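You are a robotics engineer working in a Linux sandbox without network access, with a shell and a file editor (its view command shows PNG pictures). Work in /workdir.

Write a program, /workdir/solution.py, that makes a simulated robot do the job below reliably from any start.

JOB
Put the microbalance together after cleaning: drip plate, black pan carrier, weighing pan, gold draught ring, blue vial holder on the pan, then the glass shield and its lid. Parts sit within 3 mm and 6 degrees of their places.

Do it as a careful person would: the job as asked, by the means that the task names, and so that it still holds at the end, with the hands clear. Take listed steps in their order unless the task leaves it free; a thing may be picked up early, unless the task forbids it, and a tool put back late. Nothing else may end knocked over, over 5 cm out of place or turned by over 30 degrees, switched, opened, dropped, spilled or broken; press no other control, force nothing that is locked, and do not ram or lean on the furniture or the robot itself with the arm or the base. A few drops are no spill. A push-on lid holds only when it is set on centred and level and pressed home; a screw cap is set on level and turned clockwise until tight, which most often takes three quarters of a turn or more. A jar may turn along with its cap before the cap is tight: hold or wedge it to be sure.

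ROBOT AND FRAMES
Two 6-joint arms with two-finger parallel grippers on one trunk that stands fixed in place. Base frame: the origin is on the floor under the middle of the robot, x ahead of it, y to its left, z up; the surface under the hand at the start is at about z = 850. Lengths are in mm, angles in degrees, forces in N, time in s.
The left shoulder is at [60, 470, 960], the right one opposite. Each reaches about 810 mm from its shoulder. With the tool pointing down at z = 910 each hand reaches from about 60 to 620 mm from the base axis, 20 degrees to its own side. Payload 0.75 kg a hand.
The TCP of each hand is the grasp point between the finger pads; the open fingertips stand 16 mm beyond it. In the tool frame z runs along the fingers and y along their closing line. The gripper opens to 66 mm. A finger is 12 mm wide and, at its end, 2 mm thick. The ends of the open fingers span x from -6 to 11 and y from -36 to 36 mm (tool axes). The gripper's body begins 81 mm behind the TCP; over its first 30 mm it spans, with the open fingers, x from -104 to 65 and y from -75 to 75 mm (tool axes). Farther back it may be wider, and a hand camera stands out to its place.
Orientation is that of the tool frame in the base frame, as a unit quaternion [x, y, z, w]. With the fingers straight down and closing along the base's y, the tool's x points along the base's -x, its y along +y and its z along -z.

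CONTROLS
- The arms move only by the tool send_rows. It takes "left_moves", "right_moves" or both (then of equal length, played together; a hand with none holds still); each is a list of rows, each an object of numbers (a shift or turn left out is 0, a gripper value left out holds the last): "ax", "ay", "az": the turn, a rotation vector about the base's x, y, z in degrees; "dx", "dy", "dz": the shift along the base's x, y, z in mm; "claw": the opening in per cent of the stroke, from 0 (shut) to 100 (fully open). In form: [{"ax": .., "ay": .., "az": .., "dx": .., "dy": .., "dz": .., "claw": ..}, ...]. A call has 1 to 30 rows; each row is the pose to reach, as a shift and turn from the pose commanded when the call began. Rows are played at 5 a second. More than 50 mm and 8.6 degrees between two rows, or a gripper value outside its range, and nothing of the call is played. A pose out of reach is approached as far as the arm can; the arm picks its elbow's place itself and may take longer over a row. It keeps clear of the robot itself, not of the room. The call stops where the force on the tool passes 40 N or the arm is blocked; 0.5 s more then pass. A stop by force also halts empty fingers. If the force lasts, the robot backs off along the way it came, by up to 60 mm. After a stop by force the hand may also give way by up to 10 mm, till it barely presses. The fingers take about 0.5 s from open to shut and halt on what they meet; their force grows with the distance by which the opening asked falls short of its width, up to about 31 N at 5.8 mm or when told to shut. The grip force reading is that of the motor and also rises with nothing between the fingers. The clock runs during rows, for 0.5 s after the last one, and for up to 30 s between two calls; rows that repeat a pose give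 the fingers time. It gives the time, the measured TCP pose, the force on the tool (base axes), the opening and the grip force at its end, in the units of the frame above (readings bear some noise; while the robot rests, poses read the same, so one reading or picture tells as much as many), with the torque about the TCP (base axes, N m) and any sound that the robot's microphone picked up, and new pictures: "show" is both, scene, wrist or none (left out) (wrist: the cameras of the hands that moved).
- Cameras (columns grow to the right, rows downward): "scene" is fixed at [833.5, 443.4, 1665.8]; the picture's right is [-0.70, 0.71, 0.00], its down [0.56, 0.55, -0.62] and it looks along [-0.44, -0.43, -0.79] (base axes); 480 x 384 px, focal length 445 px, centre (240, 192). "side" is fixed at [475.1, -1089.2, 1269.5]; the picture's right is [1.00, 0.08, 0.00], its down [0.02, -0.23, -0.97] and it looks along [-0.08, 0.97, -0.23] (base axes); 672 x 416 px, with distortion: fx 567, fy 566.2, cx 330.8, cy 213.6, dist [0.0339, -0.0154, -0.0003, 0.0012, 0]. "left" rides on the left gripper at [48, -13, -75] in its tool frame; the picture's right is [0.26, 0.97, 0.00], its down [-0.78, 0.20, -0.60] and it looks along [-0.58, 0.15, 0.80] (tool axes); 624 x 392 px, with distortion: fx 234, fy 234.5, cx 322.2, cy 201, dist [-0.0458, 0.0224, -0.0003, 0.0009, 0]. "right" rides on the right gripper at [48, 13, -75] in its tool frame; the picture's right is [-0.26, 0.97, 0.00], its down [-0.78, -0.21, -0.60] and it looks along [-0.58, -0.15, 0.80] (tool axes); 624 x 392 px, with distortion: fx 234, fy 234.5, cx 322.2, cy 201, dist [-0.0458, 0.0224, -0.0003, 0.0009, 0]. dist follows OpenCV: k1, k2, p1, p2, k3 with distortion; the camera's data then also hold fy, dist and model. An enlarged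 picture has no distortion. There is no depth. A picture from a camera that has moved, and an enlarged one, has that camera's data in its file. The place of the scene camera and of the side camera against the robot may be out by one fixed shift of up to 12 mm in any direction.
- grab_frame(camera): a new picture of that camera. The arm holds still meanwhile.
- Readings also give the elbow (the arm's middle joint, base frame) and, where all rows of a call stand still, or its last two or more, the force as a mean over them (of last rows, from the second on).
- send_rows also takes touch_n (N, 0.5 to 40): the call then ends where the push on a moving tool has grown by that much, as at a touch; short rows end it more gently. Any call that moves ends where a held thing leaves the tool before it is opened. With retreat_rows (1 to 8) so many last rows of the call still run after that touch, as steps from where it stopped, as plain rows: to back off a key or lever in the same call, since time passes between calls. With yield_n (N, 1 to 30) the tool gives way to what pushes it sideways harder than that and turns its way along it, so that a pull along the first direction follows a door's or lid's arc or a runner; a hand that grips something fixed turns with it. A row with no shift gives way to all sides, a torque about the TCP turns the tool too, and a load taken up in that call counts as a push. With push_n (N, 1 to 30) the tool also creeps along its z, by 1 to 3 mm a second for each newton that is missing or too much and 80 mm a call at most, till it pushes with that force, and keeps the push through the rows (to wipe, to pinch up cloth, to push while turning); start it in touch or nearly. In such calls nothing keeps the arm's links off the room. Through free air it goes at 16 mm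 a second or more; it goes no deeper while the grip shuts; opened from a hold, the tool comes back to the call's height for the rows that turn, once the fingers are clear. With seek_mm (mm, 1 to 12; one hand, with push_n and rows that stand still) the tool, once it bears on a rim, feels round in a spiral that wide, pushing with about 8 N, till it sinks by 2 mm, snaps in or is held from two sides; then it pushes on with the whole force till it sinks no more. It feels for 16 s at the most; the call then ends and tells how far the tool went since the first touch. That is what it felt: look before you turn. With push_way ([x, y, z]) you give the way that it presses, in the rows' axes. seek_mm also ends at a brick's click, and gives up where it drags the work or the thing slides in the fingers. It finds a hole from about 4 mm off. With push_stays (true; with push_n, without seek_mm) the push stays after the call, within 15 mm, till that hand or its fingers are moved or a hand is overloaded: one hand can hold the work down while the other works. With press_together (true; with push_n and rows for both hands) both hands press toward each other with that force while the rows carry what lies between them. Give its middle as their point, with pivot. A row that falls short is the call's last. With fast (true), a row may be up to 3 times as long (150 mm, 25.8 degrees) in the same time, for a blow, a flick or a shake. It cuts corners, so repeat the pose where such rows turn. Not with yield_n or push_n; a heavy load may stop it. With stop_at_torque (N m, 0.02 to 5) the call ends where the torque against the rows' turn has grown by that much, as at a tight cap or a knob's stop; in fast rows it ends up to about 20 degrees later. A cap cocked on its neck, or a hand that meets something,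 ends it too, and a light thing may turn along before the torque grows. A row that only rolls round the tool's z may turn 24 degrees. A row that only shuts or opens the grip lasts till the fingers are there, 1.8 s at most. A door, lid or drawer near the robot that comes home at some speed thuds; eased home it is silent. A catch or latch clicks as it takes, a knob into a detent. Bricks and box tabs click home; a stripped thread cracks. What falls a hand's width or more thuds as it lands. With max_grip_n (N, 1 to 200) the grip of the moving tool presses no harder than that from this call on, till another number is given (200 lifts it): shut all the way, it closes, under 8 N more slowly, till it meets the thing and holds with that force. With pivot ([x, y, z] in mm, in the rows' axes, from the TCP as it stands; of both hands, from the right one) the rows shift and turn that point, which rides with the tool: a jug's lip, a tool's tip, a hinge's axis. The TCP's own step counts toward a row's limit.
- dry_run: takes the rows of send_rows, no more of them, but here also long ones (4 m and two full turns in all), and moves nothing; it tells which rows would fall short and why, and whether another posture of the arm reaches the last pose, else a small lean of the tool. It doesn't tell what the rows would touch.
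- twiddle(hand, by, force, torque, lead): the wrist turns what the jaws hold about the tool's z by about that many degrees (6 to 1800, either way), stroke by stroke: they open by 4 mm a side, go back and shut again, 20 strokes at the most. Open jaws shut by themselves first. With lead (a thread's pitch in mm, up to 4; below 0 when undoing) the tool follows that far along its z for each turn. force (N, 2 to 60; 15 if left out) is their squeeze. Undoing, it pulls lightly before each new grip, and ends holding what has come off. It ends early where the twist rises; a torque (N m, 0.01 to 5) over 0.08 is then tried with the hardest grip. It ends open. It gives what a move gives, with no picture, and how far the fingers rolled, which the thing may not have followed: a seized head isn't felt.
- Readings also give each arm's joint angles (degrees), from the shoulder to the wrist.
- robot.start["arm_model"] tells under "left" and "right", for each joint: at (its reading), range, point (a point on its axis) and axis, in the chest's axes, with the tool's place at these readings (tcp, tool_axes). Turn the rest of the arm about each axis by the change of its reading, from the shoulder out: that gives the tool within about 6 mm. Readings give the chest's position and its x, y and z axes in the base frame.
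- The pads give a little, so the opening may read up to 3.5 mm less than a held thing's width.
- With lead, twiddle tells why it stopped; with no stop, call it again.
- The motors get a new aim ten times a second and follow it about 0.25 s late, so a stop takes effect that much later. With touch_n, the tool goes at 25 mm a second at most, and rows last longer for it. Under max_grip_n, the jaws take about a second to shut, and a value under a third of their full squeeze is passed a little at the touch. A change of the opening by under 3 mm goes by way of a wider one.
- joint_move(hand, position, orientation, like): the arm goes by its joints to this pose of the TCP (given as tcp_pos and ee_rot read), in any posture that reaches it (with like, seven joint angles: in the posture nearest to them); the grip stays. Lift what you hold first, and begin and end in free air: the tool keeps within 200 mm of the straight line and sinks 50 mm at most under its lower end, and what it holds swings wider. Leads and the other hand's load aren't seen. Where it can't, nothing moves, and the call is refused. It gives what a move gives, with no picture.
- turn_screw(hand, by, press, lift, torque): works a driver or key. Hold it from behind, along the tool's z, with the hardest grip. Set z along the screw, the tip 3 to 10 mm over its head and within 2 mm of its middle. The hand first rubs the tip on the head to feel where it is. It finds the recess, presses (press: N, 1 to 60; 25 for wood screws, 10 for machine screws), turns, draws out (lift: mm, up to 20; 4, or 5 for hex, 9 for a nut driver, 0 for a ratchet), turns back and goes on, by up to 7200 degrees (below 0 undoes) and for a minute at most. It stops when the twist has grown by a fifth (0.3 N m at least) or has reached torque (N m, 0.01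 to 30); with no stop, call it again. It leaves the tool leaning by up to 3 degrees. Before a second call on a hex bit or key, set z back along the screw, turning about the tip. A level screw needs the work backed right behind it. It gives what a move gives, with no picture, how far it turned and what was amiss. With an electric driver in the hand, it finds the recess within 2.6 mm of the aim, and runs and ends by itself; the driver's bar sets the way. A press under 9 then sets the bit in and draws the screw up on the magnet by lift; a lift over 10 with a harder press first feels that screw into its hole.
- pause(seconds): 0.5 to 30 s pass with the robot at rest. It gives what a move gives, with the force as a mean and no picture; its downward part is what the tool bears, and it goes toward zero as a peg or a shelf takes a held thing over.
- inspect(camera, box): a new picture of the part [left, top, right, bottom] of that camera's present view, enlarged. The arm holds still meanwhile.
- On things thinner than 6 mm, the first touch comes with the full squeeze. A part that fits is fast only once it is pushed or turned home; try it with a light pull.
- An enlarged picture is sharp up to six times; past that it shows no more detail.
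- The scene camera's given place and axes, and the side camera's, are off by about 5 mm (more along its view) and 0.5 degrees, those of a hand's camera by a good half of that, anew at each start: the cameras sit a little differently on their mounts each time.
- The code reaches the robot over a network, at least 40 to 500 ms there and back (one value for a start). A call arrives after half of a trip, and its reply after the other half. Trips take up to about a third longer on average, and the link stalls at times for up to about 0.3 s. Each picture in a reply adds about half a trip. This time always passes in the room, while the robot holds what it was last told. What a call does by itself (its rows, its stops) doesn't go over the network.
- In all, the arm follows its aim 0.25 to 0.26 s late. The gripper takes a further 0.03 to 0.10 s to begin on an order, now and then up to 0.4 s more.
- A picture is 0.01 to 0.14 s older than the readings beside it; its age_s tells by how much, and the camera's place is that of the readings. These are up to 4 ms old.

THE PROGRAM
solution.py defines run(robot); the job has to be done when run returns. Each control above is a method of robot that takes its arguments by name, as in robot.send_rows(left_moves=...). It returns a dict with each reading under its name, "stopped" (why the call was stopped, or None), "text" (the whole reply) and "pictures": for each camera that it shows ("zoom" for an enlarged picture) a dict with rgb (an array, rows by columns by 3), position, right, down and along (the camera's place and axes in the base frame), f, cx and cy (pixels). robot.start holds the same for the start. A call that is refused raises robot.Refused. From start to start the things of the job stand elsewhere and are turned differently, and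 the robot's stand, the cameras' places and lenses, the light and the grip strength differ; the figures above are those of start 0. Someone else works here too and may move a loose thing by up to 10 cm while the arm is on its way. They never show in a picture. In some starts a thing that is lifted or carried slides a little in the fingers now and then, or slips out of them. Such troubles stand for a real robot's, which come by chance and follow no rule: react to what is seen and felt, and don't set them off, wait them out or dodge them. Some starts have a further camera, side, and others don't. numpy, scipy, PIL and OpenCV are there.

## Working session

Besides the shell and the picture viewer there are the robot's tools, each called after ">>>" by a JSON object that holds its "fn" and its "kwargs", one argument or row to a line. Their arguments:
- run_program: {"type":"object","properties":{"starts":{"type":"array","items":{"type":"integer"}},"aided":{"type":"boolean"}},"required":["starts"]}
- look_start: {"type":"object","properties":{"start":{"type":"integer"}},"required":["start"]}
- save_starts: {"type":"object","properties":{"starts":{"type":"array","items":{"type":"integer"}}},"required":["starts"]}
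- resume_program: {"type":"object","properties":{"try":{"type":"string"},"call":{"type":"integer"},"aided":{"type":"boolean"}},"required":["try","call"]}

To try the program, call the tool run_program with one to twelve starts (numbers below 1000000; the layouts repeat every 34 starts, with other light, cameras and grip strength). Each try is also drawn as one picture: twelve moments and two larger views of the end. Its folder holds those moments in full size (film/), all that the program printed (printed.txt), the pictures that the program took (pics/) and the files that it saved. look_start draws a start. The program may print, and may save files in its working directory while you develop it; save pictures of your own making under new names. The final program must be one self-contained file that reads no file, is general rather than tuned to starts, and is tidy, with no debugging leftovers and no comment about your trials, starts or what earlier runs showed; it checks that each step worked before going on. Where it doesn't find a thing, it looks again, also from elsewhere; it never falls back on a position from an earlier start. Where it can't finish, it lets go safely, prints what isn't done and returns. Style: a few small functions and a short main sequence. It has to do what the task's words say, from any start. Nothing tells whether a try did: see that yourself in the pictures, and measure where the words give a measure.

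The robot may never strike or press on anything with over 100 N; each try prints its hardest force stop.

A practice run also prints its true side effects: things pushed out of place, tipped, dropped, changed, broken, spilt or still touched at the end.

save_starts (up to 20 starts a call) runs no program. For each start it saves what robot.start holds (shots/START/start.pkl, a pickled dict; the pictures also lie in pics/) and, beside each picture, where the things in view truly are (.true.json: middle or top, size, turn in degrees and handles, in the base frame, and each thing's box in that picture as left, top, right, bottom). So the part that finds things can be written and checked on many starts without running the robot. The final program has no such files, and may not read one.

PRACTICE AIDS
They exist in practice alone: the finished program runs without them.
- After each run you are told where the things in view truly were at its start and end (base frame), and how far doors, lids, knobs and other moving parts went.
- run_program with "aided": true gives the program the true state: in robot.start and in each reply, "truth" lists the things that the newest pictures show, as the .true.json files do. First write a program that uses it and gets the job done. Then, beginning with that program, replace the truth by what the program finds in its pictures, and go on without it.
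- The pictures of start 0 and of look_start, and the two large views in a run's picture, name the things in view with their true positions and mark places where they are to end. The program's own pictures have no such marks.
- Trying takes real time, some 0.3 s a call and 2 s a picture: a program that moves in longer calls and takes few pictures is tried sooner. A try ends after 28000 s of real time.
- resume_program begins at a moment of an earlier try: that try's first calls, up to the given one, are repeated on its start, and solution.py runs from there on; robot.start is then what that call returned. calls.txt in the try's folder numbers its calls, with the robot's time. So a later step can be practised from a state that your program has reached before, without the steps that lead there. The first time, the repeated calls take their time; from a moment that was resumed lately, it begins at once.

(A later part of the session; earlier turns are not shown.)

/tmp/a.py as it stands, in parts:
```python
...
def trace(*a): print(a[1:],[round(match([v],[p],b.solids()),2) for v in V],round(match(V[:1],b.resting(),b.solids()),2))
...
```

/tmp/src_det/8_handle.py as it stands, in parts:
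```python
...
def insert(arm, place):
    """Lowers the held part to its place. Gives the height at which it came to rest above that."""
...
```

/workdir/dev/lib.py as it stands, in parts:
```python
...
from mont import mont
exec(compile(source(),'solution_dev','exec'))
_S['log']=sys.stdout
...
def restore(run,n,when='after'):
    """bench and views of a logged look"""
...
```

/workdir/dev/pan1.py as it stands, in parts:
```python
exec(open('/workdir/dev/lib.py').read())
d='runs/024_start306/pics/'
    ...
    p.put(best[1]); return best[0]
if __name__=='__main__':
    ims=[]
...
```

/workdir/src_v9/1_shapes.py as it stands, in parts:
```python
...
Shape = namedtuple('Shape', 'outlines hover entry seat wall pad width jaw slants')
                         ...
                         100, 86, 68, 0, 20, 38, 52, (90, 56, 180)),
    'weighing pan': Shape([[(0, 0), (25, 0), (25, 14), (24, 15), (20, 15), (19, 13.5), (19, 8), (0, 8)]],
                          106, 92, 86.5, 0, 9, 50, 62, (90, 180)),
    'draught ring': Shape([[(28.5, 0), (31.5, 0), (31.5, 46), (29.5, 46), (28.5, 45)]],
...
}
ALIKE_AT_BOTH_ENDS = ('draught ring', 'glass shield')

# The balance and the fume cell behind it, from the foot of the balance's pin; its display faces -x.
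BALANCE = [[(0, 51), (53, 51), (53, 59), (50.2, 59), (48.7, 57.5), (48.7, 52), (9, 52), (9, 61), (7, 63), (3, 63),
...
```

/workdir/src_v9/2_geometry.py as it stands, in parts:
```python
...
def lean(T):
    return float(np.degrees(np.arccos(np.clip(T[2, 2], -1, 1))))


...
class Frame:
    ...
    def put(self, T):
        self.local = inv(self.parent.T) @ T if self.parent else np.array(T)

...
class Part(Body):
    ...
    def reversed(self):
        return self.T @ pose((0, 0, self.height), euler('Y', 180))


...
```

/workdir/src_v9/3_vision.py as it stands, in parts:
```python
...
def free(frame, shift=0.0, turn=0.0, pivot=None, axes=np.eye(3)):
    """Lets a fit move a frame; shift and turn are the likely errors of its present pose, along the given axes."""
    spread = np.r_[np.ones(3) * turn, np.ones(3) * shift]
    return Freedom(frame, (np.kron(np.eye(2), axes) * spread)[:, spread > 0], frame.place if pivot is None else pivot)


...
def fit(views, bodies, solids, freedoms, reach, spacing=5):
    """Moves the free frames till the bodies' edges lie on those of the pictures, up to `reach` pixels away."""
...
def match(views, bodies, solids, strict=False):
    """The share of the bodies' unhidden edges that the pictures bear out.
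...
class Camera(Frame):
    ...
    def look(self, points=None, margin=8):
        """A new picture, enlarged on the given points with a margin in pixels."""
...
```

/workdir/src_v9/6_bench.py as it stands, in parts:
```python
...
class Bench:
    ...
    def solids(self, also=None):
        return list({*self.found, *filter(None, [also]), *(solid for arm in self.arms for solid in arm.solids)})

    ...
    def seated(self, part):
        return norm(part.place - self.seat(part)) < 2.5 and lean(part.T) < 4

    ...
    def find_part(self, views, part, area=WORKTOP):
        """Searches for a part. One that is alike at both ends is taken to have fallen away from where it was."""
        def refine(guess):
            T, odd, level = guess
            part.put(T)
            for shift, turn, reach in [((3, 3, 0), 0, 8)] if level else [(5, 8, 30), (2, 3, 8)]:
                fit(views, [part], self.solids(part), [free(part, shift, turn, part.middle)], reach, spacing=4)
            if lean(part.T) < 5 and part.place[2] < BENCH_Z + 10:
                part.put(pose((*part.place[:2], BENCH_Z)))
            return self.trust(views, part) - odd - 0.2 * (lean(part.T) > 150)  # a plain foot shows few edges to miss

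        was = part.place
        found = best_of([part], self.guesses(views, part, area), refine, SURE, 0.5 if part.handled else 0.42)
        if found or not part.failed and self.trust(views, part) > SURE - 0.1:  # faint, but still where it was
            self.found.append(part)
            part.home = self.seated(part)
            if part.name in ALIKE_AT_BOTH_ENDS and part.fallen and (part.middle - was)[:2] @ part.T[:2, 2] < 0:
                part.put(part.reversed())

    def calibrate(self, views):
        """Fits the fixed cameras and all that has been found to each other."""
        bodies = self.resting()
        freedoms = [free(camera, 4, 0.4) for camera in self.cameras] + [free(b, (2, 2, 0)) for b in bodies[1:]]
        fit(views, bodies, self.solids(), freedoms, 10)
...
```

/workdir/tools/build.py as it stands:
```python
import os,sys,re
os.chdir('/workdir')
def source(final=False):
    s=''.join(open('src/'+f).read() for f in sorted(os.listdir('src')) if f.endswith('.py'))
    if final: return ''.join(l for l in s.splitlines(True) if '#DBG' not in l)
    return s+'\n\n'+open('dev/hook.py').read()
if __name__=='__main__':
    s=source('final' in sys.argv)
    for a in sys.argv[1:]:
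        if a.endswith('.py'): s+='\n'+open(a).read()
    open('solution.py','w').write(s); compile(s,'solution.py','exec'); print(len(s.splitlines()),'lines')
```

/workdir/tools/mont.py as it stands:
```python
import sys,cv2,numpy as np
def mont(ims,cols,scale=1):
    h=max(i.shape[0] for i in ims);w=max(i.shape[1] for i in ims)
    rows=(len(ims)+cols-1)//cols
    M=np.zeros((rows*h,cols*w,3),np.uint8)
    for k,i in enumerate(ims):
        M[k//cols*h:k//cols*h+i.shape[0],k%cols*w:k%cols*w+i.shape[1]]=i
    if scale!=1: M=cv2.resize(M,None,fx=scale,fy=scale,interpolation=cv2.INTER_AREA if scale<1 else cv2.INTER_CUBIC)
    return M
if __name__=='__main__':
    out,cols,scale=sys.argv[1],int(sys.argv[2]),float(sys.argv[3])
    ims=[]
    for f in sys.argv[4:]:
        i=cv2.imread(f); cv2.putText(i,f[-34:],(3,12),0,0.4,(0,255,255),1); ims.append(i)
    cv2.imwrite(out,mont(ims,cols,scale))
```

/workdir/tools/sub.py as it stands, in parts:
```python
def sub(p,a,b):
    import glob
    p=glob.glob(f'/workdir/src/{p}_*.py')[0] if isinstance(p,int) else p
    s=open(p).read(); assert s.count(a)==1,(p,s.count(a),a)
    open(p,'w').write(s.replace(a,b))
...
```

View /workdir/view/a.png

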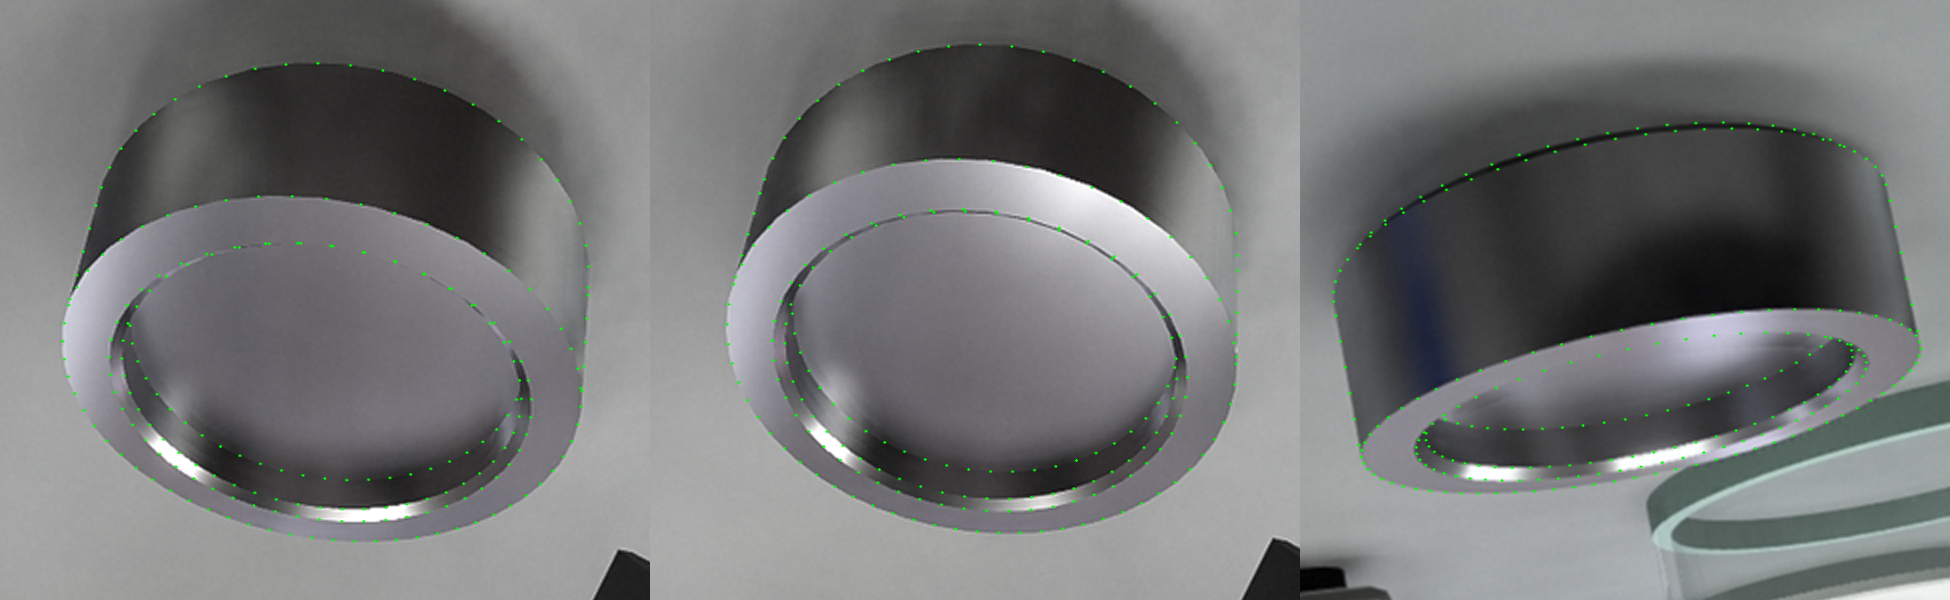

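```bash
cd /workdir && export OMP_NUM_THREADS=1 && nproc && cat > dev/pan2.py <<'E'
exec(open('/workdir/dev/lib.py').read().replace("exec(compile(source(),","exec(compile(source().replace('[[(0, 0), (25, 0), (25, 14)','[[(0, 5.3), (19.6, 5.3), (19.6, 1), (20.6, 0), (25, 0), (25, 14)'),"))
from multiprocessing import Pool
def both(views,p,solids):
    T=p.T; out=[]
    for A in (T,p.reversed()):
        p.put(A)
        for _ in range(2): fit(views,[p],solids,[free(p,1,1,p.middle)],5,spacing=4)
        out.append(match(views,[p],solids))
    p.put(T); return out
def job(a):
    run,n=a
    try: b,V,st=restore(run,n)
    except Exception as e: return run,n,str(e)
    p=b.parts[2]
    return run,n,round(lean(p.T)),round(norm(p.place-V[0].camera.place)),np.round(both(V,p,b.solids(p)),2).tolist()
if __name__=='__main__':
    jobs=[]
    for f in sorted(glob.glob('runs/01[6-9]_*/trace.txt')+glob.glob('runs/02*/trace.txt')):
        import re
        for l in open(f):
            m=re.search(r'look(\d+) sight_part pan:([\d.]+)',l)
            if m and float(m[2])>.4: jobs.append((f.split('/')[1],int(m[1])))
    R=Pool(6).map(job,jobs)
    pickle.dump(R,open('/tmp/pan2.pkl','wb'))
    R=[r for r in R if len(r)==5]
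    for lo,hi in ((0,125),(125,999)):
        d=np.array([r[4][0]-r[4][1] for r in R if lo<=r[3]<hi]); print(lo,hi,len(d),np.percentile(d,[0,2,10,50,90,100]).round(2).tolist())
    for r in R:
        if r[2]>20 or (r[3]<125 and r[4][0]-r[4][1]<.04): print(r)
E
grep -h "pan:" runs/023_start259/trace.txt | head -5 | cut -c1-150; time python dev/pan2.py
```

```text
1
[14] look1 update balance:0.72,0.70,0.71,0.72,0.59,0.61,0.59,0.58 shield:0.00,0.74,0.74,0.77,0.00,0.73,0.72,0.67 lid:0.00,0.00,0.78,0.77,0.00,0.00,0.6
[17] look2 sight_hand balance:0.00 shield:0.48 lid:0.00 ring:0.06 holder:0.58 plate:0.62 carrier:0.69 pan:0.00 bias [ 7.5 -8.5 -0.2] [ 4.   1.7 -4.6]
[56] look8 update balance:0.72,0.70,0.70,0.71,0.60,0.60,0.60,0.58 shield:0.00,0.73,0.72,0.75,0.00,0.74,0.72,0.67 lid:0.00,0.00,0.77,0.76,0.00,0.00,0.6
[59] look9 sight_hand balance:0.61 shield:0.54 lid:0.00 ring:0.00 holder:0.67 plate:0.60 carrier:0.71 pan:0.66 bias [-11.7 -18.2  -3. ] [-0.2 -3.8 -1.
[104] look16 update balance:0.72,0.70,0.71,0.72,0.65,0.61,0.58,0.55 shield:0.00,0.75,0.75,0.75,0.00,0.73,0.72,0.67 lid:0.00,0.00,0.77,0.77,0.00,0.00,0
0 125 90 [-0.24, 0.04, 0.15, 0.18, 0.29, 0.39]
125 999 96 [-0.14, -0.12, 0.06, 0.11, 0.16, 0.3]
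('017_start46', 20, 179, 132, [0.5, 0.64])
('017_start46', 21, 179, 122, [0.41, 0.61])
('017_start46', 66, 90, 163, [0.57, 0.52])
('017_start46', 67, 90, 121, [0.67, 0.31])
('021_start13', 31, 179, 131, [0.41, 0.54])
('021_start13', 32, 179, 123, [0.39, 0.21])
('021_start13', 34, 90, 164, [0.5, 0.45])
('021_start13', 35, 90, 127, [0.57, 0.27])
('023_start259', 27, 180, 127, [0.5, 0.62])
('023_start259', 28, 180, 115, [0.45, 0.69])
('023_start259', 30, 90, 153, [0.65, 0.45])
('023_start259', 31, 90, 121, [0.73, 0.34])
real	0m9.249s
user	0m17.044s
sys	0m0.830s
```

```bash
cd /workdir && grep -H "found " runs/01[2-9]_*/trace.txt runs/02*/trace.txt | grep -v "runs/01[456]\|runs/021" | awk -F'[][]' '{split($2,a," "); if ($2+0>20) print}' | sed 's/runs.//; s/.trace.txt:/ /' | cut -c1-140 | grep -v " 0 0 TRUE" | head -40; grep -n "#DBG" src/6_bench.py | cut -c1-170; grep -n "thing left" runs/024_*/printed.txt
```

```text
017_start44 [275] found vial holder True [543.8 -13.5 944.2] 2 -104 TRUE [[532.0, -8.0, 965.0], 0]
017_start44 [336] found vial holder False [589.6  82.5 850. ] 0 52 TRUE [[533.0, -8.0, 965.0], 1]
017_start44 [376] found vial holder False [589.6  82.5 850. ] 0 52 TRUE [[533.0, -8.0, 965.0], 1]
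017_start44 [416] found vial holder False [589.6  82.5 850. ] 0 52 TRUE [[533.0, -8.0, 965.0], 1]
017_start44 [456] found vial holder False [589.6  82.5 850. ] 0 52 TRUE [[533.0, -8.0, 965.0], 1]
017_start44 [496] found vial holder False [589.6  82.5 850. ] 0 52 TRUE [[533.0, -8.0, 965.0], 1]
017_start44 [536] found vial holder False [589.6  82.5 850. ] 0 52 TRUE [[533.0, -8.0, 965.0], 1]
017_start44 [576] found vial holder False [589.6  82.5 850. ] 0 52 TRUE [[533.0, -8.0, 965.0], 1]
017_start44 [616] found vial holder False [589.6  82.5 850. ] 0 52 TRUE [[533.0, -8.0, 965.0], 1]
017_start44 [656] found vial holder False [589.6  82.5 850. ] 0 52 TRUE [[533.0, -8.0, 965.0], 1]
017_start44 [696] found vial holder False [589.6  82.5 850. ] 0 52 TRUE [[533.0, -8.0, 965.0], 1]
017_start44 [736] found vial holder False [589.6  82.5 850. ] 0 52 TRUE [[533.0, -8.0, 965.0], 1]
017_start46 [131] found weighing pan True [473.8 245.5 952.1] 172 -104 TRUE [[258.0, 4.0, 875.0], 90]
017_start46 [141] found weighing pan False [473.8 245.5 952.1] 172 -104 TRUE [[258.0, 4.0, 875.0], 90]
017_start46 [177] found weighing pan False [473.8 245.5 952.1] 172 -104 TRUE [[258.0, 4.0, 875.0], 90]
017_start46 [213] found weighing pan False [473.8 245.5 952.1] 172 -104 TRUE [[258.0, 4.0, 875.0], 90]
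017_start46 [249] found weighing pan False [473.8 245.5 952.1] 172 -104 TRUE [[258.0, 4.0, 875.0], 90]
017_start46 [285] found weighing pan False [473.8 245.5 952.1] 172 -104 TRUE [[258.0, 4.0, 875.0], 90]
019_start137 [139] found shield lid True [484.7 142.4 904.1] 1 77 TRUE [[509.0, 317.0, 866.0], 0]
019_start152 [659] found shield lid True [563.  110.6 903.6] 4 125 TRUE [[538.0, 313.0, 866.0], 0]
019_start155 [117] found weighing pan True [521.6 207.7 936.9] 0 -164 TRUE [[532.0, 189.0, 944.0], 0]
020_start137 [174] found weighing pan True [486.4 133.9 947.7] 168 -175 TRUE [[490.0, 141.0, 947.0], 13]
020_start155 [122] found weighing pan True [522.  207.9 936.9] 0 126 TRUE [[533.0, 190.0, 944.0], 0]
020_start155 [130] found weighing pan True [522.  207.8 936.9] 0 126 TRUE [[533.0, 190.0, 944.0], 0]
023_start259 [172] found weighing pan True [491.5 214.8 864. ] 180 -150 TRUE [None, None]
023_start259 [203] found weighing pan True [344.8 -22.9 875.1] 90 -154 TRUE [None, None]
123:                trace('  search', part.name)  #DBG
126:                trace('found', part.name, part in self.found, *brief(part.T), 'TRUE', [_S['truth'].get(part.name, {}).get(k) for k in ('centre', 'tilt')]) if part.fai
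127:        shown('update', self, views, self.found)  #DBG
138:        shown('sight_hand', self, [view], bodies, arm)  #DBG
144:        before('sight_part', self, [view], arm, part, doubt)  #DBG
155:        shown('sight_part', self, [view], [part], arm)  #DBG
179:        before('sight_load', self, views, arm, place, doubt)  #DBG
213:        shown('sight_load', self, views, [part, self.balance], arm)  #DBG
230:        shown('released', self, views, [p for p in self.parts if p.home or p is part], arm)  #DBG
231:        trace('result', part.name, part.home, part.place - self.seat(part), round(lean(part.T), 1))  #DBG
runs/024_start296/printed.txt:2:stopped in row 10 (left hand): the held thing left the tool; the commanded pose is now the measured one
runs/024_start306/printed.txt:1:stopped in row 8 (left hand): the held thing left the tool; the commanded pose is now the measured one
runs/024_start307/printed.txt:2:stopped in row 9 (left hand): the held thing left the tool; the commanded pose is now the measured one
```

```bash
cd /workdir && export OMP_NUM_THREADS=1 && sed -e 's/b.parts\[2\]/b.parts[3]/; s/sight_part pan/sight_part ring/' dev/pan2.py > dev/ring2.py && python dev/ring2.py | head -20; python - <<'E'
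import pickle
E
```

```text
0 125 4 [0.17, 0.17, 0.18, 0.22, 0.24, 0.24]
125 999 172 [-0.09, -0.05, -0.03, 0.07, 0.14, 0.24]
```

```bash
cd /workdir && export OMP_NUM_THREADS=1 && cat tools/sub.py && python - <<'E'
import sys; sys.path.insert(0,'/workdir/tools')
from sub import *
sub(1,"""    'weighing pan': Shape([[(0, 0), (25, 0), (25, 14), (24, 15), (20, 15), (19, 13.5), (19, 8), (0, 8)]],
                          106, 92, 86.5, 0, 9, 50, 62, (90, 180)),""",
"""    'weighing pan': Shape([[(0, 5.3), (19.6, 5.3), (19.6, 1), (20.6, 0), (25, 0), (25, 14), (24, 15), (20, 15),
                            (19, 13.5), (19, 8), (0, 8)]], 106, 92, 86.5, 0, 9, 50, 62, (90,)),""")
sub(1,"""ALIKE_AT_BOTH_ENDS = ('draught ring', 'glass shield')
""","""ALIKE_AT_BOTH_ENDS = ('draught ring', 'glass shield')
ALIKE_FROM_AFAR = ('weighing pan',)  # it fits one way up only, but it takes a close look to tell which
""")
sub(6,"""        was = part.place
        found = best_of""","""        was, axis = part.place, part.T[:3, 2]
        found = best_of""")
sub(6,"""            self.found.append(part)
            part.home = self.seated(part)
            if part.name in ALIKE_AT_BOTH_ENDS and part.fallen and (part.middle - was)[:2] @ part.T[:2, 2] < 0:
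                part.put(part.reversed())
""","""            if part.name in ALIKE_AT_BOTH_ENDS and part.fallen and (part.middle - was)[:2] @ part.T[:2, 2] < 0:
                part.put(part.reversed())
            if part.name in ALIKE_FROM_AFAR and part.T[:3, 2] @ axis < -0.7:
                part.put(part.reversed())
            self.found.append(part)
            part.home = self.seated(part)
""")
E
sed -n 140,162p src/6_bench.py
```

```text
def sub(p,a,b):
    import glob
    p=glob.glob(f'/workdir/src/{p}_*.py')[0] if isinstance(p,int) else p
    s=open(p).read(); assert s.count(a)==1,(p,s.count(a),a)
    open(p,'w').write(s.replace(a,b))
def between(p,a,b,new):
    """replaces from the start of a up to (not including) b; b=None: to the end"""
    import glob
    p=glob.glob(f'/workdir/src/{p}_*.py')[0]
    s=open(p).read(); assert s.count(a)==1,(p,s.count(a),a); i=s.index(a); j=s.index(b,i+1) if b else len(s)
    open(p,'w').write(s[:i]+new+s[j:])
        shown('sight_hand', self, [view], bodies, arm)  #DBG
        return view

    def sight_part(self, arm, part, doubt):
        """Finds the hand's true pose, which is in doubt by so many mm, from how its camera sees a resting part."""
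        view, bodies, solids = arm.camera.look(apply(part.T, part.corners), 22 * doubt), self.resting(), self.solids()
        before('sight_part', self, [view], arm, part, doubt)  #DBG

        def refine(shift):
            arm.tool.put(pose(arm.camera.T[:3, :3] @ shift) @ arm.tool.T)
            if doubt > FINE:
                fit([view], bodies, solids, [free(arm.tool, doubt, 2.5)], 48)
            fit([view], bodies, solids, [free(arm.tool, FINE, 0.7), free(part, (1, 1, 0))], 12)
            return match([view], [part], solids)

        shifts = sorted(2 * doubt * box(range(-2, 3), range(-2, 3), [0]), key=norm)[:21]
        seen = best_of([arm.tool, part], shifts, refine, SURE, 0.5)
        shown('sight_part', self, [view], [part], arm)  #DBG
        if not seen:
            arm.sighted = False
            raise Trouble('the %s is not where it was' % part.name)
        self.check_others(view)
```

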